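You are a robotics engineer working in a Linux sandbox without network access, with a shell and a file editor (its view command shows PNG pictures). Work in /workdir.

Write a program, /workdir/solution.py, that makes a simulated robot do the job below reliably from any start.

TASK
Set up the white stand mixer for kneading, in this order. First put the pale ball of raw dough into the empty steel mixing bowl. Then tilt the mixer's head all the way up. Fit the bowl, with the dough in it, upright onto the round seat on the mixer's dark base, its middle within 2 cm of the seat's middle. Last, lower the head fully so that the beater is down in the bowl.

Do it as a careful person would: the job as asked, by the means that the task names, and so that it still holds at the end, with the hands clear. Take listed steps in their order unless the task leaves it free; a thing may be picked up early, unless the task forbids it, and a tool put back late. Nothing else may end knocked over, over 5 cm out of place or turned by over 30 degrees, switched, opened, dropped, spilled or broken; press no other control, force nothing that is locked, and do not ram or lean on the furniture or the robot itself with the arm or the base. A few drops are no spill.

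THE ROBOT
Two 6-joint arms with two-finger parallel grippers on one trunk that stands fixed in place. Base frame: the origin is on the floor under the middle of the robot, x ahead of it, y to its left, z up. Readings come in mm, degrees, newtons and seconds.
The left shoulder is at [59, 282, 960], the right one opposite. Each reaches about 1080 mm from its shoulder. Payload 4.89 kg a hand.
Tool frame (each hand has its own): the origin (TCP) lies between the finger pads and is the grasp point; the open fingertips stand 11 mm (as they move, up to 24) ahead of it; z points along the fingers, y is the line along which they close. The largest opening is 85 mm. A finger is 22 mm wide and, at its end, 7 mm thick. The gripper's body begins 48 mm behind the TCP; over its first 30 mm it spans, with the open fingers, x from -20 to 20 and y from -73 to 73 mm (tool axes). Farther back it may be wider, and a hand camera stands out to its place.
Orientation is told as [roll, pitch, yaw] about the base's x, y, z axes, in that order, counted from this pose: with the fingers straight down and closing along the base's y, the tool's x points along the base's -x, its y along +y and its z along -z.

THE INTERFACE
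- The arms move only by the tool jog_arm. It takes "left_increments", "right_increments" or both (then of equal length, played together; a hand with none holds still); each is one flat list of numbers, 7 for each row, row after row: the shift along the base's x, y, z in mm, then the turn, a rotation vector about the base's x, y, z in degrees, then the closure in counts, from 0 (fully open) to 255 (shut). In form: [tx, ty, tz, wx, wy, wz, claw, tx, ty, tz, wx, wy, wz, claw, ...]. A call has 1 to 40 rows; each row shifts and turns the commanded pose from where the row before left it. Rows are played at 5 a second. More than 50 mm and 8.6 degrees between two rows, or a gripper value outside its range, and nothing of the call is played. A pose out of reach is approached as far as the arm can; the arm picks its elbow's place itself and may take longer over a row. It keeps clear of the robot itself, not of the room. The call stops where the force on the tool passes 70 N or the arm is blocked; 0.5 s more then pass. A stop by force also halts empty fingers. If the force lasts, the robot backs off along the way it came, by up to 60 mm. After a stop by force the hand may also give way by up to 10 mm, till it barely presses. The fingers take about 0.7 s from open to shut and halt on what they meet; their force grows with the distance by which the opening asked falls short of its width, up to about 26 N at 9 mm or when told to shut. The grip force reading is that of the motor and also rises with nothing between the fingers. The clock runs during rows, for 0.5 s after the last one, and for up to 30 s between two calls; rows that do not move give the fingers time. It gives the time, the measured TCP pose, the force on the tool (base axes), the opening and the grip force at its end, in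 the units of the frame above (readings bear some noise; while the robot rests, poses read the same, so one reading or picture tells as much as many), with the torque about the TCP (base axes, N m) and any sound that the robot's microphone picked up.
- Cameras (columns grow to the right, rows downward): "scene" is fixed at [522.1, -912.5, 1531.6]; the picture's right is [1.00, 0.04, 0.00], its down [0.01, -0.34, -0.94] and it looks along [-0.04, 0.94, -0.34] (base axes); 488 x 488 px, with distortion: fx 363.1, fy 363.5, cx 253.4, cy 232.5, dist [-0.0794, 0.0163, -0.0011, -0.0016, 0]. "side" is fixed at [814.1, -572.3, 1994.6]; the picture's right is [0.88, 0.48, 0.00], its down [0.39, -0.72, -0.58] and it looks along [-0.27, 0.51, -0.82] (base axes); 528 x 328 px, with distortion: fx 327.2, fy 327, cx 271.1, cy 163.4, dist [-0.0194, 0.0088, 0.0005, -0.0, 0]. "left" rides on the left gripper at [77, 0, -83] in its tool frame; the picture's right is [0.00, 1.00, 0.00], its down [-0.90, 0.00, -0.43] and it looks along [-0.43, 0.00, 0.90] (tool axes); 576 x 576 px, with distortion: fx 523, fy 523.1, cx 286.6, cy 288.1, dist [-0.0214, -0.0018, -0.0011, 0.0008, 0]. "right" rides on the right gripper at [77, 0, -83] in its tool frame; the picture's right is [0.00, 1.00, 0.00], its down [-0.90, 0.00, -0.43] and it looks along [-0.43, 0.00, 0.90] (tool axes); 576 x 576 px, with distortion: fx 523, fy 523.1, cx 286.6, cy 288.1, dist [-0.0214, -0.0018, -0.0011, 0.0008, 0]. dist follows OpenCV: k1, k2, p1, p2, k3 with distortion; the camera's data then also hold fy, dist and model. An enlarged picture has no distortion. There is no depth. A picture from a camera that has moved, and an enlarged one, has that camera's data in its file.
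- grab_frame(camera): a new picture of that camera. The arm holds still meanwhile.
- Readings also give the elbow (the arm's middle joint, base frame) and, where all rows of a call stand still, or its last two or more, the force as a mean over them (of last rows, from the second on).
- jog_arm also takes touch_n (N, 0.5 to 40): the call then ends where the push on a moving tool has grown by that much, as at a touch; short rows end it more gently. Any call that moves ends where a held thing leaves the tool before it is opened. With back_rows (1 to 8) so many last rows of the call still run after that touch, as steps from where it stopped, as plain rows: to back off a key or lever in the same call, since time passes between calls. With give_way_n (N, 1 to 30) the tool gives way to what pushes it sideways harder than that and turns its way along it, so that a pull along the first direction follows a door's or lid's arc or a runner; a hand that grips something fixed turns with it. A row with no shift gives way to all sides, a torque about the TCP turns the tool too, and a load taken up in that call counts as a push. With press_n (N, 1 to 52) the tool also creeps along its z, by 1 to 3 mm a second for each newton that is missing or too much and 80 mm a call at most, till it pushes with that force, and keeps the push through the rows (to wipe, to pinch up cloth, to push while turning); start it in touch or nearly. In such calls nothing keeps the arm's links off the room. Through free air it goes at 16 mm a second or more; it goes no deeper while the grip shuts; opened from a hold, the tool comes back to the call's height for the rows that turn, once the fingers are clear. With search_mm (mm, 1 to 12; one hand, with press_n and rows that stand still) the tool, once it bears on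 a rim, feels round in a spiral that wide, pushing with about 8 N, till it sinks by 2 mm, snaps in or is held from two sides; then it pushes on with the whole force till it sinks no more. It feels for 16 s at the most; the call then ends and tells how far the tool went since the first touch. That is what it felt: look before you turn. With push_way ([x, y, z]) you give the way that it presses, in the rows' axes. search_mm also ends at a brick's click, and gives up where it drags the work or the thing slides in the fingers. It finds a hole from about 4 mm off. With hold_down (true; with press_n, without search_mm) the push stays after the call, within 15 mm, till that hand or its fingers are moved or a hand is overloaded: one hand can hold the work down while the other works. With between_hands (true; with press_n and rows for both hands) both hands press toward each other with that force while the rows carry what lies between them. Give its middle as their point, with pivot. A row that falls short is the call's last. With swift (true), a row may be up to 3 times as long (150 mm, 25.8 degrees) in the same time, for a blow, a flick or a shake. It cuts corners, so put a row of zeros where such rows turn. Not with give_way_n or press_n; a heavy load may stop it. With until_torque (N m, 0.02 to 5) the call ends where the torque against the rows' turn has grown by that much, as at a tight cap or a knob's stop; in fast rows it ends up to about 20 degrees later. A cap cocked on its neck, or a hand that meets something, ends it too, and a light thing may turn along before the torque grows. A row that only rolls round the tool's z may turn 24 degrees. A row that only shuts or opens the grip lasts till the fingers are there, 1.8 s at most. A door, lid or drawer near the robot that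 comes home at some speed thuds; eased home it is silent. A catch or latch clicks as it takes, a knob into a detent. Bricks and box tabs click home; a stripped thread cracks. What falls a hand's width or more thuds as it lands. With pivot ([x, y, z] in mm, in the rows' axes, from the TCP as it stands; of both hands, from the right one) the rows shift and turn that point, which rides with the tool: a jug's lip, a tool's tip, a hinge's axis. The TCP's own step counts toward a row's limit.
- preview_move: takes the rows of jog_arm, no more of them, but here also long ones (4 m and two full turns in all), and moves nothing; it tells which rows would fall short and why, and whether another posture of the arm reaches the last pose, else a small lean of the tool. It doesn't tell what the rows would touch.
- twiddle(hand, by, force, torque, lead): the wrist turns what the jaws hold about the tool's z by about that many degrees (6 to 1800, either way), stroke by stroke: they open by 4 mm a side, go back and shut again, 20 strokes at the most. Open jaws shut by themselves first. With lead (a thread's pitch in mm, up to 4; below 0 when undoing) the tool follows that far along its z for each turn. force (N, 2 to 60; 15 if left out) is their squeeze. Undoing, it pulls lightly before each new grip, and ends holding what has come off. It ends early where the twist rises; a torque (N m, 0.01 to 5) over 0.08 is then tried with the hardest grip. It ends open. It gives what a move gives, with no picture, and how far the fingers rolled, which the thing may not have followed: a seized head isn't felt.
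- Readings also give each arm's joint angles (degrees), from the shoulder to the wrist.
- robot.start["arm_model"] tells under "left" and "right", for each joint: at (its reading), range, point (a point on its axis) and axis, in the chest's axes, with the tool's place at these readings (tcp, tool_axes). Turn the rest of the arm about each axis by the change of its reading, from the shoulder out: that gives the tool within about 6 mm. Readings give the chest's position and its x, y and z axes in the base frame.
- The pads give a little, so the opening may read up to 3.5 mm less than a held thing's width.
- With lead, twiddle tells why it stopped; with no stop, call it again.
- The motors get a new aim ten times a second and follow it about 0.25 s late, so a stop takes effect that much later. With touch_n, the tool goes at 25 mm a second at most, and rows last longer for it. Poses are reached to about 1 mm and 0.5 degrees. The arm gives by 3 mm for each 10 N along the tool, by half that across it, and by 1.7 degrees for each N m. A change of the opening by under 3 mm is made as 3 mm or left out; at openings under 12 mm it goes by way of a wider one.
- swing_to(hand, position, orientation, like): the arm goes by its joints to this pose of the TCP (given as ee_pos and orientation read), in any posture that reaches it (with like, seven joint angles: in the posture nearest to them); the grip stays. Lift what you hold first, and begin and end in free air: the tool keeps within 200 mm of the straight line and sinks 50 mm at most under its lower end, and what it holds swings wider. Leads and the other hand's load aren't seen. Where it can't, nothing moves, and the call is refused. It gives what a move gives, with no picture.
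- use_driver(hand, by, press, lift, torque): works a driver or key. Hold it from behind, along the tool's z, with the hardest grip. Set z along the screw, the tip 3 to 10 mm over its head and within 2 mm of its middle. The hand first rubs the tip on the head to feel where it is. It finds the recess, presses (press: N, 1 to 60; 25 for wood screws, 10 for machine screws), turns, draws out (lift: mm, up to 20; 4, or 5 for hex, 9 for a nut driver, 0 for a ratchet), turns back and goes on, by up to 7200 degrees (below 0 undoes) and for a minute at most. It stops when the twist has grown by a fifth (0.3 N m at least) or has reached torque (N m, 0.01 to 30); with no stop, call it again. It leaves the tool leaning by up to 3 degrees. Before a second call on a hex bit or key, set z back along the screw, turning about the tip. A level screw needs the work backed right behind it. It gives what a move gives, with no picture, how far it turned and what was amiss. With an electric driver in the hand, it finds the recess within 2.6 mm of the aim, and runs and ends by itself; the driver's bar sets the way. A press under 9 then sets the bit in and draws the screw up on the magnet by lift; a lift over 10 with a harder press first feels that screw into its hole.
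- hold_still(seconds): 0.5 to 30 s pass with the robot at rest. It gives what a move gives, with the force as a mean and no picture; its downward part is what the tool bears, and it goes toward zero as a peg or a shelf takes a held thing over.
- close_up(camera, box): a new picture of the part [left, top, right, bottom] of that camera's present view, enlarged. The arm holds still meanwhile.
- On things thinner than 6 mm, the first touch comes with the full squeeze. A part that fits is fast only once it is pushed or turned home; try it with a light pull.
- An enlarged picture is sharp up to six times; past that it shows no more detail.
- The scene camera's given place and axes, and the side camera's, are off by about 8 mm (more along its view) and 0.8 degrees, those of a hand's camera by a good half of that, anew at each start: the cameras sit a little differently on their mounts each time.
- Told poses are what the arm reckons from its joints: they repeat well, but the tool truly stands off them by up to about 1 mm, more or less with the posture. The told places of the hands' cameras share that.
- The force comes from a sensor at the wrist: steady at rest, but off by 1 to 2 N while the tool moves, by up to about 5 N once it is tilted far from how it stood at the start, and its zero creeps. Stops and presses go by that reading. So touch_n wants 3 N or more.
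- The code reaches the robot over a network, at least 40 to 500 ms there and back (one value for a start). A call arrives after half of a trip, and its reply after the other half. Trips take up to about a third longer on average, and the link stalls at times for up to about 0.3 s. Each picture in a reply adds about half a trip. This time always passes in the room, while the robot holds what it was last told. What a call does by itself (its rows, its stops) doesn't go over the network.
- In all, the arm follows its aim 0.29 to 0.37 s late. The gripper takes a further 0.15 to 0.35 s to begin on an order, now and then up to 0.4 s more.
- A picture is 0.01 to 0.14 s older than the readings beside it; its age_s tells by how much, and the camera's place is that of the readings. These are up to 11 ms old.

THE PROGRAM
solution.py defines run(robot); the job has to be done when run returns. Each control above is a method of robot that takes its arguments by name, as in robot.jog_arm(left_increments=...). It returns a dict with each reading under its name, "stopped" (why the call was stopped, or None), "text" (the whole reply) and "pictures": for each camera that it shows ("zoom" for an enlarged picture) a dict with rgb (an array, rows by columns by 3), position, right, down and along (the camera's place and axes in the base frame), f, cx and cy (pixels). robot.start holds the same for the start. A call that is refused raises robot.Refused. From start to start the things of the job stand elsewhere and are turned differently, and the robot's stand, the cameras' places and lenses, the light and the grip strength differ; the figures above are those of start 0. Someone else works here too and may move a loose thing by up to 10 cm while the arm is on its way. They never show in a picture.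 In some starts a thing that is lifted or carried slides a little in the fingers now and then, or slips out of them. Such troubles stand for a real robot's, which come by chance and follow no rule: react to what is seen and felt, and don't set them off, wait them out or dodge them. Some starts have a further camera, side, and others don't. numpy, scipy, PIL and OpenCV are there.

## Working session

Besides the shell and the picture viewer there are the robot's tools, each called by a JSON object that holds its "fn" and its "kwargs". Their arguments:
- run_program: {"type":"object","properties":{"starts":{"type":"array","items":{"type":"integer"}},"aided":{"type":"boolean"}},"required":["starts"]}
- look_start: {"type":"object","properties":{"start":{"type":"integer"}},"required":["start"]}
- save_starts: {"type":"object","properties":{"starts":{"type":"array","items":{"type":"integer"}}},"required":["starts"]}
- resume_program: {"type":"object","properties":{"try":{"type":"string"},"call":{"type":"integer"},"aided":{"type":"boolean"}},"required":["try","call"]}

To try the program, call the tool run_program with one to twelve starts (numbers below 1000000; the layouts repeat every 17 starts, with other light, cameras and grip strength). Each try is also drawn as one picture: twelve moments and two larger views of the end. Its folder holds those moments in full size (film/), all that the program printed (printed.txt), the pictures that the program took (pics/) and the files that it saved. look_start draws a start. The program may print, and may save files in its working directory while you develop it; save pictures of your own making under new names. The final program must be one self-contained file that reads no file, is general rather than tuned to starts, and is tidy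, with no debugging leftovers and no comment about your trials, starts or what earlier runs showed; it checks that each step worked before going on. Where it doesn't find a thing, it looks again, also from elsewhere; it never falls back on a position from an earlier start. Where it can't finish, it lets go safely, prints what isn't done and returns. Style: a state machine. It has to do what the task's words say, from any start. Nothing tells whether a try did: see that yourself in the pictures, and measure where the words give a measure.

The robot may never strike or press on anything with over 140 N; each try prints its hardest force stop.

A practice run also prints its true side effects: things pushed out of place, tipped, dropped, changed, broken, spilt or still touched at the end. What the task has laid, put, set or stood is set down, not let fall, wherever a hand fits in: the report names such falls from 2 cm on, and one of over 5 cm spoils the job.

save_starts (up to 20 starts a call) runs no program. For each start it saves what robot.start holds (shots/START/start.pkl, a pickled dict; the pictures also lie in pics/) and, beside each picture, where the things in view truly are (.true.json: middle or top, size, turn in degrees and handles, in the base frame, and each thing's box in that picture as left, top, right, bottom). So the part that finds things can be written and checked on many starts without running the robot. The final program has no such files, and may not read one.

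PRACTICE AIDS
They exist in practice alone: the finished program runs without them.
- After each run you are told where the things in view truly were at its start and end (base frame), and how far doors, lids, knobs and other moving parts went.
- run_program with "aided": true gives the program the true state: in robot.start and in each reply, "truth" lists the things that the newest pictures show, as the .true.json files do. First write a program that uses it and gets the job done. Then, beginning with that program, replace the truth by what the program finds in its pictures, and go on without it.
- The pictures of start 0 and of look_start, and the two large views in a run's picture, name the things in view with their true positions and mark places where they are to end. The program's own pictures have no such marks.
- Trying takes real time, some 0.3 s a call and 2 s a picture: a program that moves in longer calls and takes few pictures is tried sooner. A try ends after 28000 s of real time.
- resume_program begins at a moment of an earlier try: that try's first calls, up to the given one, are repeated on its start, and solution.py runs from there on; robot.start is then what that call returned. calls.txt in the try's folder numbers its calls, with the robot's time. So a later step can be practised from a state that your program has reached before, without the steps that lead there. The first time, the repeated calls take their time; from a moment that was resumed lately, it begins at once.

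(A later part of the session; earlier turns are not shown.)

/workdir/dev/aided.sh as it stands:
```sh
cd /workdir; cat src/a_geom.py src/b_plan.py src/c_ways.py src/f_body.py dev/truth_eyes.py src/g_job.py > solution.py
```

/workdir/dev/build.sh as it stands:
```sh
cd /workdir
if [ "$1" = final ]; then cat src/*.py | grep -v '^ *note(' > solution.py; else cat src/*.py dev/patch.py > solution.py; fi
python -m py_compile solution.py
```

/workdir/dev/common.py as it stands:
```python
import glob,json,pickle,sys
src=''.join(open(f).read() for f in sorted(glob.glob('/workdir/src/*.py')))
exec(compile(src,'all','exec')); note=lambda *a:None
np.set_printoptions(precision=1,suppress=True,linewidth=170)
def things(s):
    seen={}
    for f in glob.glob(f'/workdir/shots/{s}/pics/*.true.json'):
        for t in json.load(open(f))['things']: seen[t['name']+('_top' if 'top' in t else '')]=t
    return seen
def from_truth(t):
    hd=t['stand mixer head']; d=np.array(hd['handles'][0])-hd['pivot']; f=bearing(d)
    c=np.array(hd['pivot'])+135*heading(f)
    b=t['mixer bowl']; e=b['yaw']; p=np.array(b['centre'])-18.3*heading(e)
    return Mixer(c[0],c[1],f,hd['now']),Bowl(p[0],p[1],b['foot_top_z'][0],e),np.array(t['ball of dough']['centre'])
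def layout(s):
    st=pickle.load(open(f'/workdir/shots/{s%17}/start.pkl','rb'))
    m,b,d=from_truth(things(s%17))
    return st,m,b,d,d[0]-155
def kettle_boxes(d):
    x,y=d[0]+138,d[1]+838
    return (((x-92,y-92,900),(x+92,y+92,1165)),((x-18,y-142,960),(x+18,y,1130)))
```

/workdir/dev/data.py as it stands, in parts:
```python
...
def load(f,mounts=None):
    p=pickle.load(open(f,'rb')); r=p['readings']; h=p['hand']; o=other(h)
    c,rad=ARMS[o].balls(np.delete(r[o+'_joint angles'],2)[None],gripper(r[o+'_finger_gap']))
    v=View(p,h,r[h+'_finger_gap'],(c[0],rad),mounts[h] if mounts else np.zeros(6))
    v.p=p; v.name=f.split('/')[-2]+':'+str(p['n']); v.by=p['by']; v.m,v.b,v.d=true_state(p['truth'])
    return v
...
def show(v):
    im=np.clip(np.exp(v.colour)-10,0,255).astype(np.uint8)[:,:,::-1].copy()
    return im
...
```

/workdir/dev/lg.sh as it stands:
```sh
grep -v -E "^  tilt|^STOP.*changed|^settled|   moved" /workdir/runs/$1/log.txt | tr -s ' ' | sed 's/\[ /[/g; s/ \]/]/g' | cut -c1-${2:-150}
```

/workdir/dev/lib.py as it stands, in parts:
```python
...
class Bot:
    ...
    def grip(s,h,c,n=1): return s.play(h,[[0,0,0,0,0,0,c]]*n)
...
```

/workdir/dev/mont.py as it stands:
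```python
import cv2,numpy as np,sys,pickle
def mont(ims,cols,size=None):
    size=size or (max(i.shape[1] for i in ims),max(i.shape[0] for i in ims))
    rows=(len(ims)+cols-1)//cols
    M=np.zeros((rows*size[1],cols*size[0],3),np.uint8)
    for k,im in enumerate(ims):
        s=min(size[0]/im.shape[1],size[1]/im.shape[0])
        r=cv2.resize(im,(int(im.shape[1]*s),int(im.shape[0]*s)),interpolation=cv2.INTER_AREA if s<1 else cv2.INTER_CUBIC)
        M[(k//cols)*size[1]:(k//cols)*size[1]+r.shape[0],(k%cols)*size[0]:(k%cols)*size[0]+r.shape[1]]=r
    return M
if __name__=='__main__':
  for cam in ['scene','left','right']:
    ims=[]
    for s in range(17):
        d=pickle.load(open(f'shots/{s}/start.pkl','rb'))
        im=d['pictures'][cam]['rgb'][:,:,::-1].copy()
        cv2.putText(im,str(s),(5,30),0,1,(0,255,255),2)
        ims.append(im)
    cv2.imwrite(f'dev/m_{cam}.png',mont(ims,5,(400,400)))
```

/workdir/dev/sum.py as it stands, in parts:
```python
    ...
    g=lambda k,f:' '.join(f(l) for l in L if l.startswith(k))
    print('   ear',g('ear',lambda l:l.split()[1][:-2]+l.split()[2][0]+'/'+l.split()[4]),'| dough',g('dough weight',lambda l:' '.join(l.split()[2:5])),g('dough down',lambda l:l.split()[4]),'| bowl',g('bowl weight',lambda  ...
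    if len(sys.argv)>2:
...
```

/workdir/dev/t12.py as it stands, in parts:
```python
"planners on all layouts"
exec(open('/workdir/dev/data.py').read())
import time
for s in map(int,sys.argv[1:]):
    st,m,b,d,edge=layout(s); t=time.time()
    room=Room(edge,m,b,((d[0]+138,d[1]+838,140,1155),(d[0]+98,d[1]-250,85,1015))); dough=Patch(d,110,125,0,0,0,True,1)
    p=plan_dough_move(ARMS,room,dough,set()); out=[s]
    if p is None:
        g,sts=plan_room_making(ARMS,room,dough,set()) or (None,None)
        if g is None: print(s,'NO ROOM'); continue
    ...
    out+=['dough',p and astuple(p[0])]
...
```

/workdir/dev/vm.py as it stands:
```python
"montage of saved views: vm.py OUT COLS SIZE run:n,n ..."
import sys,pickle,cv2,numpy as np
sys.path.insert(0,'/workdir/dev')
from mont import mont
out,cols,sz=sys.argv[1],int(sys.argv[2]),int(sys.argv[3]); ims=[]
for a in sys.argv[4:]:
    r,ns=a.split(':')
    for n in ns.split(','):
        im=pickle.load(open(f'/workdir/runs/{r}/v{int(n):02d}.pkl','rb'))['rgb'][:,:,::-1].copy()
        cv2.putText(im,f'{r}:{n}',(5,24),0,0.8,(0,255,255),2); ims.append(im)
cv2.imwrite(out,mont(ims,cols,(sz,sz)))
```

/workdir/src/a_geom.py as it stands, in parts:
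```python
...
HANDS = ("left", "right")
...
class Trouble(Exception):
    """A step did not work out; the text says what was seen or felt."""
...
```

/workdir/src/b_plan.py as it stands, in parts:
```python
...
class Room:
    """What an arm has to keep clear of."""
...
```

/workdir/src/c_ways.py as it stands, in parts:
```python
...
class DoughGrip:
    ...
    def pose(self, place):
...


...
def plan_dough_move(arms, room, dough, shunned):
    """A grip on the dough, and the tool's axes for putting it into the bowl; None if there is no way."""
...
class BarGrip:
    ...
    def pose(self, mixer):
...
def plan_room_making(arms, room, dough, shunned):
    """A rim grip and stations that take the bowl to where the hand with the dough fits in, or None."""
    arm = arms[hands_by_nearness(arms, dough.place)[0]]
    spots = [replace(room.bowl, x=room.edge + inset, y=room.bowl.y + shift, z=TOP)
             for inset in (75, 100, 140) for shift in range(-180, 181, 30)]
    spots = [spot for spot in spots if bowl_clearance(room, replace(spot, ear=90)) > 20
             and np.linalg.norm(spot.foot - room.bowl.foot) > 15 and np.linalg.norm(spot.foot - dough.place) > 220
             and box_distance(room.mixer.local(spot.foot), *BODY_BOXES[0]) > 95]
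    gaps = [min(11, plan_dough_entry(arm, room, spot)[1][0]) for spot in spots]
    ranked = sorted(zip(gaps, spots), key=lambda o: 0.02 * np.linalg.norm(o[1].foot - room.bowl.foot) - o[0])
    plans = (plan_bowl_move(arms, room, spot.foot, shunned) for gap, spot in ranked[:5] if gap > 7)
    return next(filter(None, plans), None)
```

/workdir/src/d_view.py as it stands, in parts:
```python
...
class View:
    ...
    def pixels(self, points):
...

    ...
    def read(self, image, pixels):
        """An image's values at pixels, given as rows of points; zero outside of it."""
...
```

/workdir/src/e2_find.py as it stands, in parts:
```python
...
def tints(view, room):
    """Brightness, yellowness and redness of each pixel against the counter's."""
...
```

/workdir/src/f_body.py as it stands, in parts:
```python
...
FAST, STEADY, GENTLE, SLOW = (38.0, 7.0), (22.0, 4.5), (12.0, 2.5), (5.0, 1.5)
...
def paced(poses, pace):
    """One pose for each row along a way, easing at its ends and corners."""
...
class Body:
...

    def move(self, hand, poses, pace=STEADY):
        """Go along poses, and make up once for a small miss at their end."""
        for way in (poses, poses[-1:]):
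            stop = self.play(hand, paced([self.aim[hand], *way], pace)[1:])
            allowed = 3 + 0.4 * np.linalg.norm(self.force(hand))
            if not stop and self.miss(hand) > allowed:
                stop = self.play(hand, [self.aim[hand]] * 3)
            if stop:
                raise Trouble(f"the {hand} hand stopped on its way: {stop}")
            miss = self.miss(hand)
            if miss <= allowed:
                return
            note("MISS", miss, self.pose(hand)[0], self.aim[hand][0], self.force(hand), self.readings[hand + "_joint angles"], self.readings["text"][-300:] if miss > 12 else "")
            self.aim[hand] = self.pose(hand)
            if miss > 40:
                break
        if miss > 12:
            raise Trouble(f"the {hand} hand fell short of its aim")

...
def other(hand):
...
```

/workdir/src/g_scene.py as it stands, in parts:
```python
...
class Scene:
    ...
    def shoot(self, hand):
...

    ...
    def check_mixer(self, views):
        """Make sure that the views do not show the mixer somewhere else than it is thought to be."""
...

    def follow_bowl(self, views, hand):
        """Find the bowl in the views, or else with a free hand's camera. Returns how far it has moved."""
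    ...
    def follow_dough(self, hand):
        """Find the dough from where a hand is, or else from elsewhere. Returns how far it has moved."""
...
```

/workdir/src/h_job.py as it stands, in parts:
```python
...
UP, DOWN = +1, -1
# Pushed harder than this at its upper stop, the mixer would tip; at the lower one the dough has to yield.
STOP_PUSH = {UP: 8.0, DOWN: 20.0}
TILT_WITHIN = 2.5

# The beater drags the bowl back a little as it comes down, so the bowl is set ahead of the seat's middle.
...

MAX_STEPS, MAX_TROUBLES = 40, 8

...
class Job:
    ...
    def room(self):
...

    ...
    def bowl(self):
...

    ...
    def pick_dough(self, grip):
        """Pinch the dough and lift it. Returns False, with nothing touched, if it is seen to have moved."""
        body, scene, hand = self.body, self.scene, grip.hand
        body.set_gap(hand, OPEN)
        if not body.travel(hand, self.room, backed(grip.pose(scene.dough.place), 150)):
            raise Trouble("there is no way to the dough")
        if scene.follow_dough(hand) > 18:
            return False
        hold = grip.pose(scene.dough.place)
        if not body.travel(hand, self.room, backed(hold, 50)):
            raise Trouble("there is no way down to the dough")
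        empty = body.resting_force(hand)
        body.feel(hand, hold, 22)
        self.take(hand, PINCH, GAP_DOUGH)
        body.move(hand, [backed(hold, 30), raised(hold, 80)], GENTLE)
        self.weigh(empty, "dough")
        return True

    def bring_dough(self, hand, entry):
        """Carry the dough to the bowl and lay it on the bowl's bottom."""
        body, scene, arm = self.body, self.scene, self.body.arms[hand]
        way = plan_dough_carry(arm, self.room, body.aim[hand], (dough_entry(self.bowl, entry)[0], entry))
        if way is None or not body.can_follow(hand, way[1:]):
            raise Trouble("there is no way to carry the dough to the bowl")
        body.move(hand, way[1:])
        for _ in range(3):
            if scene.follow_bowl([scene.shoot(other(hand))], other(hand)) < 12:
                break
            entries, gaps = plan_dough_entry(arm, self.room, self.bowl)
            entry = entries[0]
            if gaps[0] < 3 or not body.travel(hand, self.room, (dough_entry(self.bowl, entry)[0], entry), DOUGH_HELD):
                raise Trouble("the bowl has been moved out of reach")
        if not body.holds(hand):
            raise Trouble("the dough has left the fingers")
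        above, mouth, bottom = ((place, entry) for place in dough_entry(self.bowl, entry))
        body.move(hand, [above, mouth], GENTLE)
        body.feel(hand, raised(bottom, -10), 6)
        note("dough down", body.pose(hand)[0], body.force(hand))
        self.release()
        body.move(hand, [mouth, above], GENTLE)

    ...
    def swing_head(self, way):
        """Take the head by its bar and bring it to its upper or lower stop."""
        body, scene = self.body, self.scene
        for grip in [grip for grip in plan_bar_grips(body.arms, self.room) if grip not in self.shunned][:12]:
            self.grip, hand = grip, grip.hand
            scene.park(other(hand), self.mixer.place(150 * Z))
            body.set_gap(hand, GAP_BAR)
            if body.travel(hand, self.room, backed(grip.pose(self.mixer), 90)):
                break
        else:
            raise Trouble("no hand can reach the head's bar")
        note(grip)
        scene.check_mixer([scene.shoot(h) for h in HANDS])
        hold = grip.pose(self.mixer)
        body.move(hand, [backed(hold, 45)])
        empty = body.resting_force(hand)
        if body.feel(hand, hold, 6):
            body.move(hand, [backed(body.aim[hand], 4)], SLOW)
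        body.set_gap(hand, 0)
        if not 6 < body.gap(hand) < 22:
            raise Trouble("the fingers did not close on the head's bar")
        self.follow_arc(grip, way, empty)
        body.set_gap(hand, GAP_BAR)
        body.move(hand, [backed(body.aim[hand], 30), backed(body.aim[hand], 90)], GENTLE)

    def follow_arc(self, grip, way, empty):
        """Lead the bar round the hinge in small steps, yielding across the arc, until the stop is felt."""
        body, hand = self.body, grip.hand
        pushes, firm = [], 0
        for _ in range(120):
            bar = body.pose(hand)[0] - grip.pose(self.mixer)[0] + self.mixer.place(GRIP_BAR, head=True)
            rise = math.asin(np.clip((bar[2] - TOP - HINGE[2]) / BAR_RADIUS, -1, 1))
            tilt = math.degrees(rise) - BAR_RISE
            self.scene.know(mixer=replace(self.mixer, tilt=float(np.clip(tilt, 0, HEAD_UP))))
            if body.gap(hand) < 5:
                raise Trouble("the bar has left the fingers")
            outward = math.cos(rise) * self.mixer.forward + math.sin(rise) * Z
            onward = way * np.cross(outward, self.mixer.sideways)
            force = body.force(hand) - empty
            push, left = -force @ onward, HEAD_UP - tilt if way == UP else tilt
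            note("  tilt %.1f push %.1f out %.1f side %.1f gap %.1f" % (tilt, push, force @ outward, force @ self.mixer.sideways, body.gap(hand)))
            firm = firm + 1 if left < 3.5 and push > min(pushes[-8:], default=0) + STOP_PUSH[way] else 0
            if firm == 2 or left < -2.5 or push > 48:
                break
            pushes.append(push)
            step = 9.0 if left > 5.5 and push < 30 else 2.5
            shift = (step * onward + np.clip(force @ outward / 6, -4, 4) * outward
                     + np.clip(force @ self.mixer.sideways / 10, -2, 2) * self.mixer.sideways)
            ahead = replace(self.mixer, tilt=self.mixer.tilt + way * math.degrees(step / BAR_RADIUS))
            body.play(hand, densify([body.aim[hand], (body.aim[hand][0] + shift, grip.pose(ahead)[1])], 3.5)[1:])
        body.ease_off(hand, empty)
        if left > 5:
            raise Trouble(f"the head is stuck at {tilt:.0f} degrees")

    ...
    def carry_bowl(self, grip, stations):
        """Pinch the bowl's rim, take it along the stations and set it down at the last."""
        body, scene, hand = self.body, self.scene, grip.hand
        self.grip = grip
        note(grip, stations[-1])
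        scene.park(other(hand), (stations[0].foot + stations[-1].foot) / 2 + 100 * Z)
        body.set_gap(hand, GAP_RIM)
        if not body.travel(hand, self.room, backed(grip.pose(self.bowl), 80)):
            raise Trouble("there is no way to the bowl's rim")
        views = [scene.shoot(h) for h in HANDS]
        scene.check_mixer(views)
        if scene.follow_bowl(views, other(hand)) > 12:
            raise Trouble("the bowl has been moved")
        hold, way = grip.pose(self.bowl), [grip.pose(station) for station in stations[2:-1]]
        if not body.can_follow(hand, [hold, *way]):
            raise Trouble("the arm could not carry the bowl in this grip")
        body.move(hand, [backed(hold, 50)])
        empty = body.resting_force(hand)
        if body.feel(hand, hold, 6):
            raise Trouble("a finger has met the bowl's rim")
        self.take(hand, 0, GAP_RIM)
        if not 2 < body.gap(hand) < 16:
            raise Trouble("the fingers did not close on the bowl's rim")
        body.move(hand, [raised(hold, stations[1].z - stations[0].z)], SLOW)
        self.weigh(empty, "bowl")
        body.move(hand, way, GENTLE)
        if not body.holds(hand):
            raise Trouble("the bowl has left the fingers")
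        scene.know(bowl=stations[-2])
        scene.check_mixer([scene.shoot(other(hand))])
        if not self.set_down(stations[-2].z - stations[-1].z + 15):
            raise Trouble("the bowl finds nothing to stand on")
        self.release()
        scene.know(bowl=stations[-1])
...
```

```bash
cd /workdir && export OMP_NUM_THREADS=1; cat > dev/ed.py <<'E'
def sub(p,*pairs):
    s=open('/workdir/src/'+p).read()
    for a,b in pairs:
        assert s.count(a)==1,(p,a,s.count(a)); s=s.replace(a,b)
    open('/workdir/src/'+p,'w').write(s)
E
python - <<'E'
exec(open('dev/ed.py').read())
sub('c_ways.py',
('''for gap, spot in ranked[:5] if gap > 7)''','''for gap, spot in ranked[:10]
             if gap > 7.5 and plan_dough_move(arms, replace(room, bowl=spot), dough, shunned))'''),
('gaps = [min(11, plan_dough_entry','gaps = [min(13, plan_dough_entry'),
('0.02 * np.linalg.norm(o[1].foot - room.bowl.foot) - o[0]','0.01 * np.linalg.norm(o[1].foot - room.bowl.foot) - o[0]'))
sub('f_body.py',
('def move(self, hand, poses, pace=STEADY):','def move(self, hand, poses, pace=STEADY, **options):'),
('paced([self.aim[hand], *way], pace)[1:])\n            allowed','paced([self.aim[hand], *way], pace)[1:], **options)\n            allowed'))
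sub('h_job.py',
('''STOP_PUSH = {UP: 8.0, DOWN: 20.0}
''','''STOP_PUSH = {UP: 8.0, DOWN: 20.0}
STALLED = 0.1
'''),
('''MAX_STEPS, MAX_TROUBLES = 40, 8''','''# A load is stopped at this push, and a thing that is seen this far from its place has been moved.
BUMP, MOVED = 12.0, 20.0

MAX_STEPS, MAX_TROUBLES = 40, 8'''),
('scene.follow_dough(hand) > 18','scene.follow_dough(hand) > MOVED'),
('scene.follow_bowl(views, other(hand)) > 12','scene.follow_bowl(views, other(hand)) > MOVED'),
('body.move(hand, [above, mouth], GENTLE)','body.move(hand, [above, mouth], GENTLE, touch_n=BUMP)'),
('body.move(hand, way, GENTLE)','body.move(hand, way, GENTLE, touch_n=BUMP)'),
('''        scene.check_mixer([scene.shoot(h) for h in HANDS])
        hold = grip.pose(self.mixer)
''','''        views = [scene.shoot(h) for h in HANDS]
        scene.check_mixer(views)
        if way == DOWN and scene.follow_bowl(views, other(hand)) > 1.5 * MOVED:
            raise Trouble("the bowl has been moved off its seat")
        hold = grip.pose(self.mixer)
'''),
('pushes, firm = [], 0','pushes, firm, last_left = [], 0, math.inf'),
('''            firm = firm + 1 if left < 3.5 and push > min(pushes[-8:], default=0) + STOP_PUSH[way] else 0
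''','''            resisted = push > min(pushes[-8:], default=0) + STOP_PUSH[way] or last_left - left < STALLED
            firm, last_left = firm + 1 if left < 3.5 and resisted else 0, left
'''))
E
python - <<'E'
p='/workdir/dev/sum.py'; s=open(p).read()
s=s.replace(",'| chk',",",'| fb',g('follow bowl',lambda l:'%.0f'%sum(float(x)**2 for x in l[l.rindex('[')+1:-1].split())**.5),'| chk',")
open(p,'w').write(s)
E
python dev/t12.py 14 4 16 | tr -d "',"; sh dev/build.sh; python dev/sum.py 012 | grep -o '| fb.*'
```

```text
14 room (left 1 90 0) dough (right -150 0 0) bar 358 (right 1 0 10 -15) bowl (left 1 165 30) bar 358 12s
4 room (left 1 90 0) dough (right -165 0 0) bar 334 (left 1 0 10 -15) bowl (left 1 165 30) bar 334 12s
16 room (left 1 135 0) dough (right 120 0 0) bar 306 (right 1 0 10 -15) bowl (right 1 285 30) bar 312 11s
| fb 1 2 | chk 2.8 0
| fb 1 3 | chk 2.5 0
| fb 2 1 1 | chk 3.8 0
| fb 1 1 | chk 1.8 0
| fb 1 1 2 | chk 2.1 0
| fb 3 4 2 2 | chk 4.7 0
```

{"fn": "run_program", "kwargs": {"starts": [51,54,56,57,58,60,62,64,66,67], "aided": true}}

```text
start 51: the program ran to its end; ended at 366 s after 210 calls; force stops 0; side effects: none; picture: runs/013_start51/film.png
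truly, at the start (base frame, mm): ball of dough middle [680.0, -350.0, 929.0]; mixer bowl top [616.0, 219.0, 916.0], turned 0.0 degrees; stand mixer head middle [715.0, -105.0, 1196.0], turned to -0.0 degrees (shut 0.0, open 50.0); mixer bowl middle [634.0, 219.0, 985.0], turned 0.0 degrees; stand mixer middle [704.0, -106.0, 1022.0], turned -88.0 degrees; stand mixer beater middle [634.0, -109.0, 1041.0], turned to 0.0 degrees (shut 0.0, open 180.0); stand mixer speed dial middle [792.0, -175.0, 1198.0], turned to 0.0 degrees (shut 0.0, open 120.0); kettle switch middle [721.0, 433.0, 948.0], turned to 0.0 degrees (shut 0.0, open 14.0); kettle lid middle [819.0, 485.0, 1125.0], turned to -0.0 degrees (shut 0.0, open 82.0); kettle middle [818.0, 457.0, 1024.0], turned -90.0 degrees
truly, at the end (base frame, mm): ball of dough middle [651.0, -125.0, 986.0]; mixer bowl top [642.0, -110.0, 957.0], turned -61.0 degrees; stand mixer head middle [715.0, -105.0, 1196.0], turned to 0.3 degrees (shut 0.0, open 50.0); mixer bowl middle [651.0, -126.0, 1026.0], turned -61.0 degrees; stand mixer middle [704.0, -106.0, 1022.0], turned -88.0 degrees
truly, parts that move: stand mixer head turns from 0 (shut) to 50 (open) degrees: -0 at the start, -0 to 50 on the way, 0.3 at the end; stand mixer beater turns from 0 (shut) to 180 (open) degrees: 0 at the start, -23.9 to 0.1 on the way, -23.9 at the end; stand mixer speed dial turns from 0 (shut) to 120 (open) degrees: 0 at the start, 0 to 0 on the way, 0 at the end; kettle switch turns from 0 (shut) to 14 (open) degrees: 0 at the start, 0 to 0 on the way, 0 at the end; kettle lid turns from 0 (shut) to 82 (open) degrees: -0 at the start, -0 to -0 on the way, -0 at the end; top oven counter drawer slides from 0 (shut) to 475 (open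) mm: 0 at the start, 0 to 0 on the way, 0 at the end; second oven counter drawer slides from 0 (shut) to 475 (open) mm: 0 at the start, 0 to 0 on the way, 0 at the end
Done: the dough is in the bowl, the bowl on its seat and the head down.

start 54: the program ran to its end; ended at 323 s after 211 calls; force stops 0; side effects: none; picture: runs/013_start54/film.png
truly, at the start (base frame, mm): ball of dough middle [680.0, -400.0, 929.0]; mixer bowl top [758.0, 143.0, 916.0], turned 0.0 degrees; stand mixer head middle [940.0, -190.0, 1196.0], turned to -0.0 degrees (shut 0.0, open 50.0); mixer bowl middle [776.0, 143.0, 985.0], turned 0.0 degrees; stand mixer middle [939.0, -179.0, 1022.0], turned -175.0 degrees; kettle lid middle [819.0, 435.0, 1125.0], turned to -0.0 degrees (shut 0.0, open 82.0); stand mixer speed dial middle [875.0, -271.0, 1198.0], turned to 0.0 degrees (shut 0.0, open 120.0); kettle switch middle [721.0, 383.0, 948.0], turned to 0.0 degrees (shut 0.0, open 14.0); kettle middle [818.0, 407.0, 1024.0], turned -90.0 degrees
truly, at the end (base frame, mm): ball of dough middle [949.0, -106.0, 984.0]; mixer bowl top [933.0, -110.0, 957.0], turned -1.0 degrees; stand mixer head middle [940.0, -190.0, 1197.0], turned to 0.7 degrees (shut 0.0, open 50.0); mixer bowl middle [951.0, -110.0, 1026.0], turned -1.0 degrees; stand mixer middle [939.0, -179.0, 1022.0], turned -175.0 degrees; stand mixer speed dial middle [875.0, -271.0, 1199.0], turned to 0.0 degrees (shut 0.0, open 120.0); kettle lid middle [819.0, 435.0, 1125.0], turned to -0.0 degrees (shut 0.0, open 82.0)
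truly, parts that move: stand mixer head turns from 0 (shut) to 50 (open) degrees: -0 at the start, -0 to 50 on the way, 0.7 at the end; kettle lid turns from 0 (shut) to 82 (open) degrees: -0 at the start, -0 to -0 on the way, -0 at the end; stand mixer speed dial turns from 0 (shut) to 120 (open) degrees: 0 at the start, 0 to 0 on the way, 0 at the end; kettle switch turns from 0 (shut) to 14 (open) degrees: 0 at the start, 0 to 0 on the way, 0 at the end; stand mixer beater turns from 0 (shut) to 180 (open) degrees: 0 at the start, -1.2 to 19.9 on the way, 19.8 at the end; top oven counter drawer slides from 0 (shut) to 475 (open) mm: 0 at the start, 0 to 0 on the way, 0 at the end; second oven counter drawer slides from 0 (shut) to 475 (open) mm: 0 at the start, 0 to 0 on the way, 0 at the end
Done: the dough is in the bowl, the bowl on its seat and the head down.

start 56: the program ran to its end; ended at 339 s after 221 calls; force stops 0; side effects: none; picture: runs/013_start56/film.png
truly, at the start (base frame, mm): ball of dough middle [680.0, -450.0, 929.0]; mixer bowl top [631.0, 76.0, 916.0], turned 0.0 degrees; stand mixer head middle [916.0, -128.0, 1196.0], turned to -0.0 degrees (shut 0.0, open 50.0); mixer bowl middle [649.0, 76.0, 985.0], turned 0.0 degrees; stand mixer middle [916.0, -117.0, 1022.0], turned 178.0 degrees; stand mixer speed dial middle [840.0, -199.0, 1198.0], turned to 0.0 degrees (shut 0.0, open 120.0); kettle lid middle [819.0, 385.0, 1125.0], turned to -0.0 degrees (shut 0.0, open 82.0); kettle switch middle [721.0, 333.0, 948.0], turned to 0.0 degrees (shut 0.0, open 14.0); kettle middle [818.0, 357.0, 1024.0], turned -90.0 degrees; kettle base middle [818.0, 388.0, 921.0], turned -90.0 degrees
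truly, at the end (base frame, mm): ball of dough middle [932.0, -54.0, 984.0]; mixer bowl top [919.0, -47.0, 957.0], turned 4.0 degrees; stand mixer head middle [916.0, -128.0, 1196.0], turned to 0.4 degrees (shut 0.0, open 50.0); mixer bowl middle [938.0, -46.0, 1026.0], turned 4.0 degrees; stand mixer middle [916.0, -117.0, 1022.0], turned 178.0 degrees; stand mixer speed dial middle [840.0, -199.0, 1198.0], turned to 0.0 degrees (shut 0.0, open 120.0); kettle lid middle [819.0, 385.0, 1125.0], turned to -0.0 degrees (shut 0.0, open 82.0)
truly, parts that move: stand mixer head turns from 0 (shut) to 50 (open) degrees: -0 at the start, -0 to 50 on the way, 0.4 at the end; stand mixer speed dial turns from 0 (shut) to 120 (open) degrees: 0 at the start, 0 to 0 on the way, 0 at the end; kettle lid turns from 0 (shut) to 82 (open) degrees: -0 at the start, -0 to -0 on the way, -0 at the end; kettle switch turns from 0 (shut) to 14 (open) degrees: 0 at the start, 0 to 0 on the way, 0 at the end; stand mixer beater turns from 0 (shut) to 180 (open) degrees: 0 at the start, 0 to 21.9 on the way, 21.9 at the end; top oven counter drawer slides from 0 (shut) to 475 (open) mm: 0 at the start, 0 to 0 on the way, 0 at the end; second oven counter drawer slides from 0 (shut) to 475 (open) mm: 0 at the start, 0 to 0 on the way, 0 at the end
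Done: the dough is in the bowl, the bowl on its seat and the head down.

start 57: the program ran to its end; ended at 374 s after 211 calls; force stops 0; side effects: none; picture: runs/013_start57/film.png
truly, at the start (base frame, mm): ball of dough middle [680.0, -350.0, 929.0]; mixer bowl top [642.0, 235.0, 916.0], turned 0.0 degrees; stand mixer head middle [901.0, -71.0, 1196.0], turned to -0.0 degrees (shut 0.0, open 50.0); mixer bowl middle [660.0, 235.0, 985.0], turned 0.0 degrees; stand mixer middle [891.0, -67.0, 1022.0], turned -111.0 degrees; kettle switch middle [721.0, 433.0, 948.0], turned to 0.0 degrees (shut 0.0, open 14.0); kettle lid middle [819.0, 485.0, 1125.0], turned to -0.0 degrees (shut 0.0, open 82.0); kettle middle [818.0, 457.0, 1024.0], turned -90.0 degrees; stand mixer beater middle [826.0, -42.0, 1041.0], turned to -0.0 degrees (shut 0.0, open 180.0); stand mixer speed dial middle [944.0, -166.0, 1198.0], turned to 0.0 degrees (shut 0.0, open 120.0)
truly, at the end (base frame, mm): ball of dough middle [833.0, -32.0, 984.0]; mixer bowl top [827.0, -45.0, 957.0], turned 46.0 degrees; stand mixer head middle [901.0, -71.0, 1197.0], turned to 0.6 degrees (shut 0.0, open 50.0); mixer bowl middle [839.0, -32.0, 1026.0], turned 46.0 degrees; stand mixer middle [891.0, -67.0, 1022.0], turned -111.0 degrees; kettle lid middle [819.0, 485.0, 1125.0], turned to -0.0 degrees (shut 0.0, open 82.0)
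truly, parts that move: stand mixer head turns from 0 (shut) to 50 (open) degrees: -0 at the start, -0 to 50 on the way, 0.6 at the end; kettle switch turns from 0 (shut) to 14 (open) degrees: 0 at the start, 0 to 0 on the way, 0 at the end; kettle lid turns from 0 (shut) to 82 (open) degrees: -0 at the start, -0 to -0 on the way, -0 at the end; stand mixer beater turns from 0 (shut) to 180 (open) degrees: -0 at the start, -2.8 to 9.4 on the way, 9.1 at the end; stand mixer speed dial turns from 0 (shut) to 120 (open) degrees: 0 at the start, 0 to 0 on the way, 0 at the end; top oven counter drawer slides from 0 (shut) to 475 (open) mm: 0 at the start, 0 to 0 on the way, 0 at the end; second oven counter drawer slides from 0 (shut) to 475 (open) mm: 0 at the start, 0 to 0 on the way, 0 at the end
Done: the dough is in the bowl, the bowl on its seat and the head down.

start 58: the program ran to its end; ended at 386 s after 217 calls; force stops 0; side effects: none; picture: runs/013_start58/film.png
truly, at the start (base frame, mm): ball of dough middle [730.0, -350.0, 929.0]; mixer bowl top [697.0, 235.0, 916.0], turned 0.0 degrees; stand mixer head middle [826.0, -73.0, 1196.0], turned to -0.0 degrees (shut 0.0, open 50.0); mixer bowl middle [715.0, 235.0, 985.0], turned 0.0 degrees; stand mixer middle [815.0, -75.0, 1022.0], turned -78.0 degrees; stand mixer beater middle [747.0, -89.0, 1041.0], turned to 0.0 degrees (shut 0.0, open 180.0); kettle switch middle [771.0, 433.0, 948.0], turned to 0.0 degrees (shut 0.0, open 14.0); kettle lid middle [869.0, 485.0, 1125.0], turned to -0.0 degrees (shut 0.0, open 82.0)
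truly, at the end (base frame, mm): ball of dough middle [765.0, -98.0, 986.0]; mixer bowl top [743.0, -92.0, 957.0], turned -43.0 degrees; stand mixer head middle [826.0, -73.0, 1196.0], turned to 0.4 degrees (shut 0.0, open 50.0); mixer bowl middle [757.0, -104.0, 1026.0], turned -43.0 degrees; stand mixer middle [815.0, -75.0, 1022.0], turned -78.0 degrees
truly, parts that move: stand mixer head turns from 0 (shut) to 50 (open) degrees: -0 at the start, -0 to 50 on the way, 0.4 at the end; stand mixer beater turns from 0 (shut) to 180 (open) degrees: 0 at the start, -49.2 to 0.1 on the way, -46.9 at the end; kettle switch turns from 0 (shut) to 14 (open) degrees: 0 at the start, 0 to 0 on the way, 0 at the end; kettle lid turns from 0 (shut) to 82 (open) degrees: -0 at the start, -0 to -0 on the way, -0 at the end; stand mixer speed dial turns from 0 (shut) to 120 (open) degrees: 0 at the start, 0 to 0 on the way, 0 at the end; top oven counter drawer slides from 0 (shut) to 475 (open) mm: 0 at the start, 0 to 0 on the way, 0 at the end; second oven counter drawer slides from 0 (shut) to 475 (open) mm: 0 at the start, 0 to 0 on the way, 0 at the end
Done: the dough is in the bowl, the bowl on its seat and the head down.

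start 60: the program ran to its end; ended at 363 s after 215 calls; force stops 0; side effects: none; picture: runs/013_start60/film.png
truly, at the start (base frame, mm): ball of dough middle [680.0, -450.0, 929.0]; mixer bowl top [743.0, 125.0, 916.0], turned 0.0 degrees; stand mixer head middle [827.0, -206.0, 1196.0], turned to -0.0 degrees (shut 0.0, open 50.0); mixer bowl middle [761.0, 125.0, 985.0], turned 0.0 degrees; stand mixer middle [817.0, -201.0, 1022.0], turned -116.0 degrees; kettle lid middle [819.0, 385.0, 1125.0], turned to -0.0 degrees (shut 0.0, open 82.0); kettle switch middle [721.0, 333.0, 948.0], turned to 0.0 degrees (shut 0.0, open 14.0); kettle middle [818.0, 357.0, 1024.0], turned -90.0 degrees; kettle base middle [818.0, 388.0, 921.0], turned -90.0 degrees
truly, at the end (base frame, mm): ball of dough middle [776.0, -156.0, 989.0]; mixer bowl top [749.0, -163.0, 957.0], turned 33.0 degrees; stand mixer head middle [827.0, -206.0, 1196.0], turned to 0.1 degrees (shut 0.0, open 50.0); mixer bowl middle [764.0, -153.0, 1026.0], turned 33.0 degrees; stand mixer middle [817.0, -201.0, 1022.0], turned -116.0 degrees
truly, parts that move: stand mixer head turns from 0 (shut) to 50 (open) degrees: -0 at the start, -0 to 50 on the way, 0.1 at the end; kettle lid turns from 0 (shut) to 82 (open) degrees: -0 at the start, -0 to -0 on the way, -0 at the end; kettle switch turns from 0 (shut) to 14 (open) degrees: 0 at the start, 0 to 0 on the way, 0 at the end; stand mixer speed dial turns from 0 (shut) to 120 (open) degrees: 0 at the start, 0 to 0 on the way, 0 at the end; stand mixer beater turns from 0 (shut) to 180 (open) degrees: 0 at the start, 0 to 67.8 on the way, 65.1 at the end; top oven counter drawer slides from 0 (shut) to 475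 (open) mm: 0 at the start, 0 to 0 on the way, 0 at the end; second oven counter drawer slides from 0 (shut) to 475 (open) mm: 0 at the start, 0 to 0 on the way, 0 at the end
Done: the dough is in the bowl, the bowl on its seat and the head down.

start 62: the program ran to its end; ended at 341 s after 215 calls; force stops 0; side effects: none; picture: runs/013_start62/film.png
truly, at the start (base frame, mm): ball of dough middle [680.0, -350.0, 929.0]; mixer bowl top [661.0, 234.0, 916.0], turned 0.0 degrees; stand mixer head middle [751.0, -57.0, 1196.0], turned to -0.0 degrees (shut 0.0, open 50.0); mixer bowl middle [679.0, 234.0, 985.0], turned 0.0 degrees; stand mixer middle [741.0, -60.0, 1022.0], turned -75.0 degrees; stand mixer beater middle [674.0, -79.0, 1041.0], turned to 0.0 degrees (shut 0.0, open 180.0); stand mixer speed dial middle [842.0, -108.0, 1198.0], turned to 0.0 degrees (shut 0.0, open 120.0); kettle switch middle [721.0, 433.0, 948.0], turned to 0.0 degrees (shut 0.0, open 14.0); kettle lid middle [819.0, 485.0, 1125.0], turned to -0.0 degrees (shut 0.0, open 82.0); kettle middle [818.0, 457.0, 1024.0], turned -90.0 degrees
truly, at the end (base frame, mm): ball of dough middle [701.0, -84.0, 987.0]; mixer bowl top [677.0, -75.0, 957.0], turned -42.0 degrees; stand mixer head middle [752.0, -57.0, 1196.0], turned to 0.3 degrees (shut 0.0, open 50.0); mixer bowl middle [691.0, -87.0, 1026.0], turned -42.0 degrees; stand mixer middle [741.0, -60.0, 1022.0], turned -75.0 degrees
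truly, parts that move: stand mixer head turns from 0 (shut) to 50 (open) degrees: -0 at the start, -0 to 50 on the way, 0.3 at the end; stand mixer beater turns from 0 (shut) to 180 (open) degrees: 0 at the start, -55.5 to 0.1 on the way, -54.5 at the end; stand mixer speed dial turns from 0 (shut) to 120 (open) degrees: 0 at the start, 0 to 0 on the way, 0 at the end; kettle switch turns from 0 (shut) to 14 (open) degrees: 0 at the start, 0 to 0 on the way, 0 at the end; kettle lid turns from 0 (shut) to 82 (open) degrees: -0 at the start, -0 to -0 on the way, -0 at the end; top oven counter drawer slides from 0 (shut) to 475 (open) mm: 0 at the start, 0 to 0 on the way, 0 at the end; second oven counter drawer slides from 0 (shut) to 475 (open) mm: 0 at the start, 0 to 0 on the way, 0 at the end
Done: the dough is in the bowl, the bowl on its seat and the head down.

start 64: the program ran to its end; ended at 366 s after 216 calls; force stops 0; side effects: none; picture: runs/013_start64/film.png
truly, at the start (base frame, mm): ball of dough middle [680.0, -450.0, 929.0]; stand mixer head middle [925.0, -266.0, 1196.0], turned to -0.0 degrees (shut 0.0, open 50.0); mixer bowl middle [722.0, 111.0, 985.0], turned 0.0 degrees; stand mixer middle [923.0, -277.0, 1022.0], turned -11.0 degrees; kettle lid middle [819.0, 385.0, 1125.0], turned to -0.0 degrees (shut 0.0, open 82.0); kettle switch middle [721.0, 333.0, 948.0], turned to 0.0 degrees (shut 0.0, open 14.0); kettle middle [818.0, 357.0, 1024.0], turned -90.0 degrees; kettle base middle [818.0, 388.0, 921.0], turned -90.0 degrees
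truly, at the end (base frame, mm): ball of dough middle [921.0, -338.0, 983.0]; mixer bowl top [910.0, -349.0, 957.0], turned -16.0 degrees; stand mixer head middle [925.0, -266.0, 1197.0], turned to 0.5 degrees (shut 0.0, open 50.0); mixer bowl middle [928.0, -354.0, 1026.0], turned -16.0 degrees; stand mixer middle [923.0, -277.0, 1022.0], turned -11.0 degrees
truly, parts that move: stand mixer head turns from 0 (shut) to 50 (open) degrees: -0 at the start, -0 to 50 on the way, 0.5 at the end; kettle lid turns from 0 (shut) to 82 (open) degrees: -0 at the start, -0 to -0 on the way, -0 at the end; kettle switch turns from 0 (shut) to 14 (open) degrees: 0 at the start, 0 to 0 on the way, 0 at the end; stand mixer beater turns from 0 (shut) to 180 (open) degrees: 0 at the start, -59.3 to 0.1 on the way, -59.3 at the end; stand mixer speed dial turns from 0 (shut) to 120 (open) degrees: 0 at the start, 0 to 0 on the way, 0 at the end; top oven counter drawer slides from 0 (shut) to 475 (open) mm: 0 at the start, 0 to 0 on the way, 0 at the end; second oven counter drawer slides from 0 (shut) to 475 (open) mm: 0 at the start, 0 to 0 on the way, 0 at the end
Done: the dough is in the bowl, the bowl on its seat and the head down.

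start 66: the program ran to its end; ended at 417 s after 212 calls; force stops 0; side effects: none; picture: runs/013_start66/film.png
truly, at the start (base frame, mm): ball of dough middle [730.0, -400.0, 929.0]; mixer bowl top [812.0, 83.0, 916.0], turned 0.0 degrees; stand mixer head middle [947.0, -174.0, 1196.0], turned to -0.0 degrees (shut 0.0, open 50.0); mixer bowl middle [830.0, 83.0, 985.0], turned 0.0 degrees; stand mixer middle [937.0, -174.0, 1022.0], turned -92.0 degrees; kettle switch middle [771.0, 383.0, 948.0], turned to 0.0 degrees (shut 0.0, open 14.0); kettle lid middle [869.0, 435.0, 1125.0], turned to -0.0 degrees (shut 0.0, open 82.0); kettle middle [868.0, 407.0, 1024.0], turned -90.0 degrees
truly, at the end (base frame, mm): ball of dough middle [881.0, -195.0, 989.0]; stand mixer head middle [947.0, -174.0, 1196.0], turned to 0.2 degrees (shut 0.0, open 50.0); mixer bowl middle [872.0, -193.0, 1026.0], turned -65.0 degrees; stand mixer middle [937.0, -174.0, 1022.0], turned -92.0 degrees
truly, parts that move: stand mixer head turns from 0 (shut) to 50 (open) degrees: -0 at the start, -0 to 50 on the way, 0.2 at the end; kettle switch turns from 0 (shut) to 14 (open) degrees: 0 at the start, 0 to 0 on the way, 0 at the end; kettle lid turns from 0 (shut) to 82 (open) degrees: -0 at the start, -0 to -0 on the way, -0 at the end; stand mixer beater turns from 0 (shut) to 180 (open) degrees: -0 at the start, -24.2 to 0.1 on the way, -24.2 at the end; stand mixer speed dial turns from 0 (shut) to 120 (open) degrees: 0 at the start, 0 to 0 on the way, 0 at the end; top oven counter drawer slides from 0 (shut) to 475 (open) mm: 0 at the start, 0 to 0 on the way, 0 at the end; second oven counter drawer slides from 0 (shut) to 475 (open)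 mm: 0 at the start, 0 to 0 on the way, 0 at the end
Done: the dough is in the bowl, the bowl on its seat and the head down.

start 67: the program ran to its end; ended at 995 s after 582 calls; force stops 0; side effects: none; picture: runs/013_start67/film.png
truly, at the start (base frame, mm): ball of dough middle [680.0, -400.0, 929.0]; stand mixer head middle [781.0, -105.0, 1196.0], turned to -0.0 degrees (shut 0.0, open 50.0); mixer bowl middle [773.0, 153.0, 985.0], turned 0.0 degrees; stand mixer middle [770.0, -104.0, 1022.0], turned -94.0 degrees; stand mixer beater middle [700.0, -99.0, 1041.0], turned to 0.0 degrees (shut 0.0, open 180.0); stand mixer speed dial middle [850.0, -182.0, 1198.0], turned to 0.0 degrees (shut 0.0, open 120.0); kettle lid middle [819.0, 435.0, 1125.0], turned to -0.0 degrees (shut 0.0, open 82.0); kettle switch middle [721.0, 383.0, 948.0], turned to 0.0 degrees (shut 0.0, open 14.0); kettle middle [818.0, 407.0, 1024.0], turned -90.0 degrees
truly, at the end (base frame, mm): ball of dough middle [712.0, -108.0, 984.0]; mixer bowl top [701.0, -99.0, 957.0], turned -70.0 degrees; stand mixer head middle [781.0, -105.0, 1196.0], turned to 0.4 degrees (shut 0.0, open 50.0); mixer bowl middle [707.0, -116.0, 1026.0], turned -70.0 degrees; stand mixer middle [770.0, -104.0, 1022.0], turned -94.0 degrees
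truly, parts that move: stand mixer head turns from 0 (shut) to 50 (open) degrees: -0 at the start, -0 to 50 on the way, 0.4 at the end; stand mixer beater turns from 0 (shut) to 180 (open) degrees: 0 at the start, 0 to 23.7 on the way, 8.4 at the end; stand mixer speed dial turns from 0 (shut) to 120 (open) degrees: 0 at the start, 0 to 0 on the way, 0 at the end; kettle lid turns from 0 (shut) to 82 (open) degrees: -0 at the start, -0 to -0 on the way, -0 at the end; kettle switch turns from 0 (shut) to 14 (open) degrees: 0 at the start, 0 to 0 on the way, 0 at the end; top oven counter drawer slides from 0 (shut) to 475 (open) mm: 0 at the start, 0 to 0 on the way, 0 at the end; second oven counter drawer slides from 0 (shut) to 475 (open) mm: 0 at the start, 0 to 0 on the way, 0 at the end
survey: the dough is not seen
survey: the dough is not seen
survey: the dough is not seen
survey: the dough is not seen
survey: the dough is not seen
Done: the dough is in the bowl, the bowl on its seat and the head down.
```

```bash
cd /workdir && python dev/sum.py 013 | cut -c1-175 | grep -v "^==.*survey put_do raise_ seat_b lower_$"; sh dev/lg.sh 013_start67 | head -22; python dev/vm.py /tmp/m.png 4 320 013_start67:1,2,3,4,10,11,12,13
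```

```text
   ear 0T/14.9 0T/15.6 | dough 4.5 19.3 11.8 977.8] | bowl 10.0 7.6 | off [4.2 -1.2] [-9.8 2.] | fb 3 2 3 | chk 2.4 0
   ear 0T/13.0 0T/12.8 | dough 4.3 19.1 10.2 973.6] | bowl 10.4 6.6 | off [0.2 2.2] [-1.9 0.6] | fb 1 2 3 | chk 4.5 0
   ear -162F/10.8 -162F/11.0 0T/12.8 | dough 4.3 18.4 8.9 973.2] | bowl 10.4 7.2 | off [6.1 3.7] [-1. 0.5] | fb 2 1 2 | chk 2.1 0
   ear 0T/11.6 0T/11.5 | dough 4.0 18.7 11.3 973.3] | bowl 10.1 6.8 | off [5.3 4.1] [-3.4 3.5] | fb 3 1 5 | chk 4.2 0
   ear 0T/13.5 0T/13.3 | dough 3.8 19.2 8.8 977.8] | bowl 9.7 8.0 | off [6.8 0.2] [2.5 1.6] | fb 2 2 3 | chk 2.5 0
   MISS 5.3 [594.8 -83.2 1235.6] [591.1 -86.7 1237.2] [0.3 5.2 0.8] [38.2, 11.6, 0.0, 94.8, 150.2, 145.5, 129.8]
   ear 0T/12.9 0T/12.7 | dough 4.2 19.8 9.5 975.2] | bowl 10.2 6.8 | off [9. -3.5] [6.8 -3.3] | fb 3 1 1 | chk 3.0 0
   ear 0T/14.0 0T/13.1 | dough 3.2 20.8 11.3 975.4] | bowl 9.7 8.1 | off [-4. -3.1] [-5.3 -3.1] | fb 2 2 1 | chk 2.2 0
   ear 0T/12.8 0T/13.4 | dough 4.1 18.5 9.2 976.9] | bowl 9.8 6.4 | off [4.9 -2.4] [0.8 0.9] | fb 3 2 4 | chk 2.3 0
   ear 0T/11.6 0T/11.1 | dough 3.8 20.2 10.1 974.6] | bowl 9.5 7.2 | off [8. 4.1] [1.4 4.8] | fb 1 1 3 | chk 1.7 0
== 013_start67 survey survey survey survey put_do make_r survey survey survey put_do put_do put_do put_do raise_ seat_b lower_
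   TROUBLE the dough is not seen 83.9
   TROUBLE the dough is not seen 170.5
   TROUBLE the dough is not seen 257.6
   MISS 3.6 [507.8 -478.1 1460.6] [507.2 -481.3 1459.] [-0.9 -0.3 0.5] [-31.2, 2.5, 0.0, 38.7, 50.3, 78.5, -54.9]
   TROUBLE the dough is not seen 484.2
   TROUBLE the dough is not seen 559.5
   ear 0T/-1.3 0T/-1.3 0T/-1.2 0T/-1.4 0T/-1.2 0T/-1.2 0T/-1.4 0T/-1.3 0T/-1.1 0T/-1.2 0T/-1.3 0T/-1.3 -3F/-0.6 -3F/-0.7 -3T/-0.8 -3T/-0.7 -3F/-0.6 -3T/-0.6 -3T/-0.8 -3T/-0.7 
STATE survey 0.0
survey err m[-1. -1.2 0. -0.1] b[-2.3 -1.5 0. 0.] None False
ear 0.0 True yellow -1.3
survey err m[-0.6 -0.6 0.1 -0.] b[-2.1 -0.6 0. 0.] None False
ear 0.0 True yellow -1.3
survey err m[-0.4 -1.2 0. -0.1] b[-2.3 -0.7 0. 0.] None False
ear 0.0 True yellow -1.2
TROUBLE the dough is not seen 83.9
STATE survey 83.9
survey err m[-0.4 -1.3 -0. -0.1] b[-1.8 -0.7 0. 0.] None False
ear 0.0 True yellow -1.4
survey err m[-0.5 -1.2 -0. -0.1] b[-1.9 -0.7 0. 0.] None False
ear 0.0 True yellow -1.2
survey err m[-0.3 -1.2 -0. -0.1] b[-2.2 -0.7 0. 0.] None False
ear 0.0 True yellow -1.2
TROUBLE the dough is not seen 170.5
STATE survey 170.5
survey err m[-0.3 -1.1 -0.1 -0.1] b[-2. -0.5 0. 0.] None False
ear 0.0 True yellow -1.4
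survey err m[-0.4 -1. -0.1 -0.1] b[-1.9 -0.7 0. 0.] None False
ear 0.0 True yellow -1.3
survey err m[-0.3 -1.2 -0. -0.1] b[-2. -0.7 0. 0.] None False
```

View /tmp/m.png

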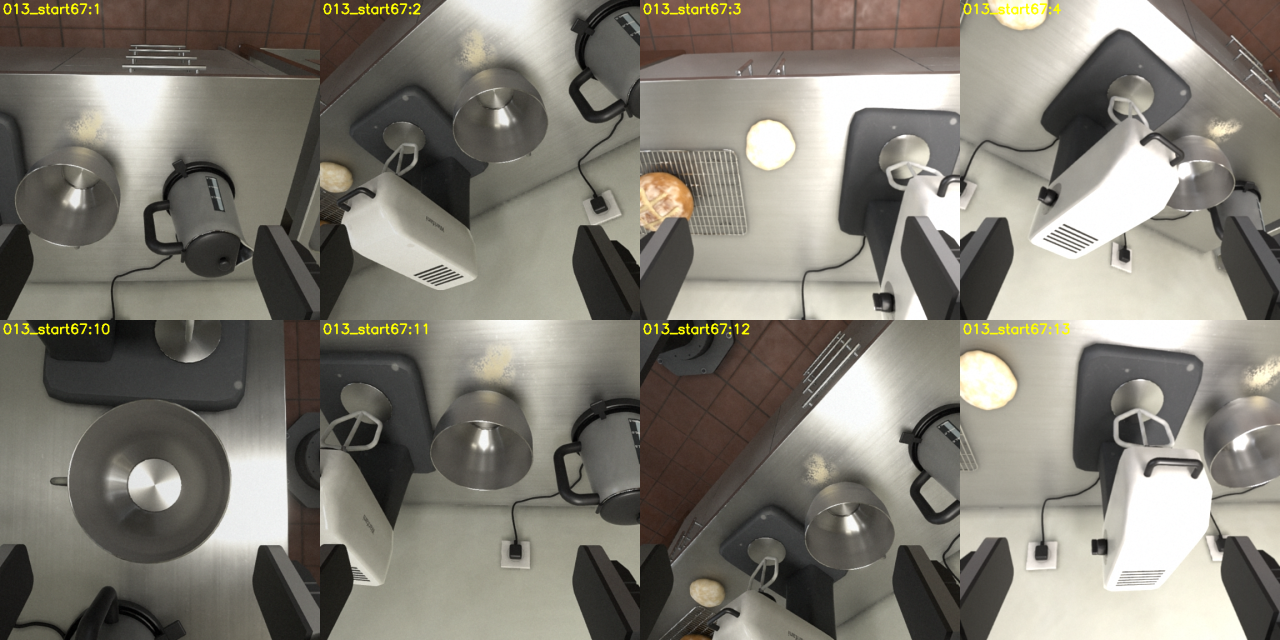

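```bash
cd /workdir && export OMP_NUM_THREADS=1; cat > /tmp/t.py <<'E'
exec(open('/workdir/dev/data.py').read())
ims=[]
for f in ('013_start67/v03','013_start67/v13','009_start21/v01','013_start67/v12'):
    v=load(f'/workdir/runs/{f}.pkl'); room=Room(525,v.m,v.b); t=tints(v,room); c=v.pixels(v.d).astype(int)
    rgb=np.exp(v.colour)-10
    print(f,[ (rgb[c[1],c[0]+k].round().astype(int).tolist(),round(float(t[c[1],c[0]+k,1]),2)) for k in (0,25,38,60)])
    x0,y0=max(c[0]-80,0),max(c[1]-80,0)
    ims+=[show(v)[y0:y0+160,x0:x0+160],cv2.cvtColor(np.clip(128+t[y0:y0+160,x0:x0+160,1]*1000,0,255).astype(np.uint8),cv2.COLOR_GRAY2BGR)]
cv2.imwrite('/tmp/m.png',mont(ims,8,(160,160)))
E
python /tmp/t.py
```

```text
013_start67/v03 [([255, 254, 254], -0.08), ([254, 254, 254], -0.08), ([255, 255, 255], -0.08), ([225, 220, 207], -0.01)]
013_start67/v13 [([255, 255, 253], -0.06), ([255, 255, 252], -0.07), ([254, 255, 244], -0.05), ([144, 140, 127], 0.03)]
009_start21/v01 [([254, 251, 202], 0.13), ([253, 254, 238], -0.02), ([254, 254, 225], 0.04), ([196, 192, 181], -0.02)]
013_start67/v12 [([190, 178, 155], 0.09), ([65, 63, 55], 0.07), ([89, 87, 77], 0.04), ([106, 105, 95], 0.02)]
```

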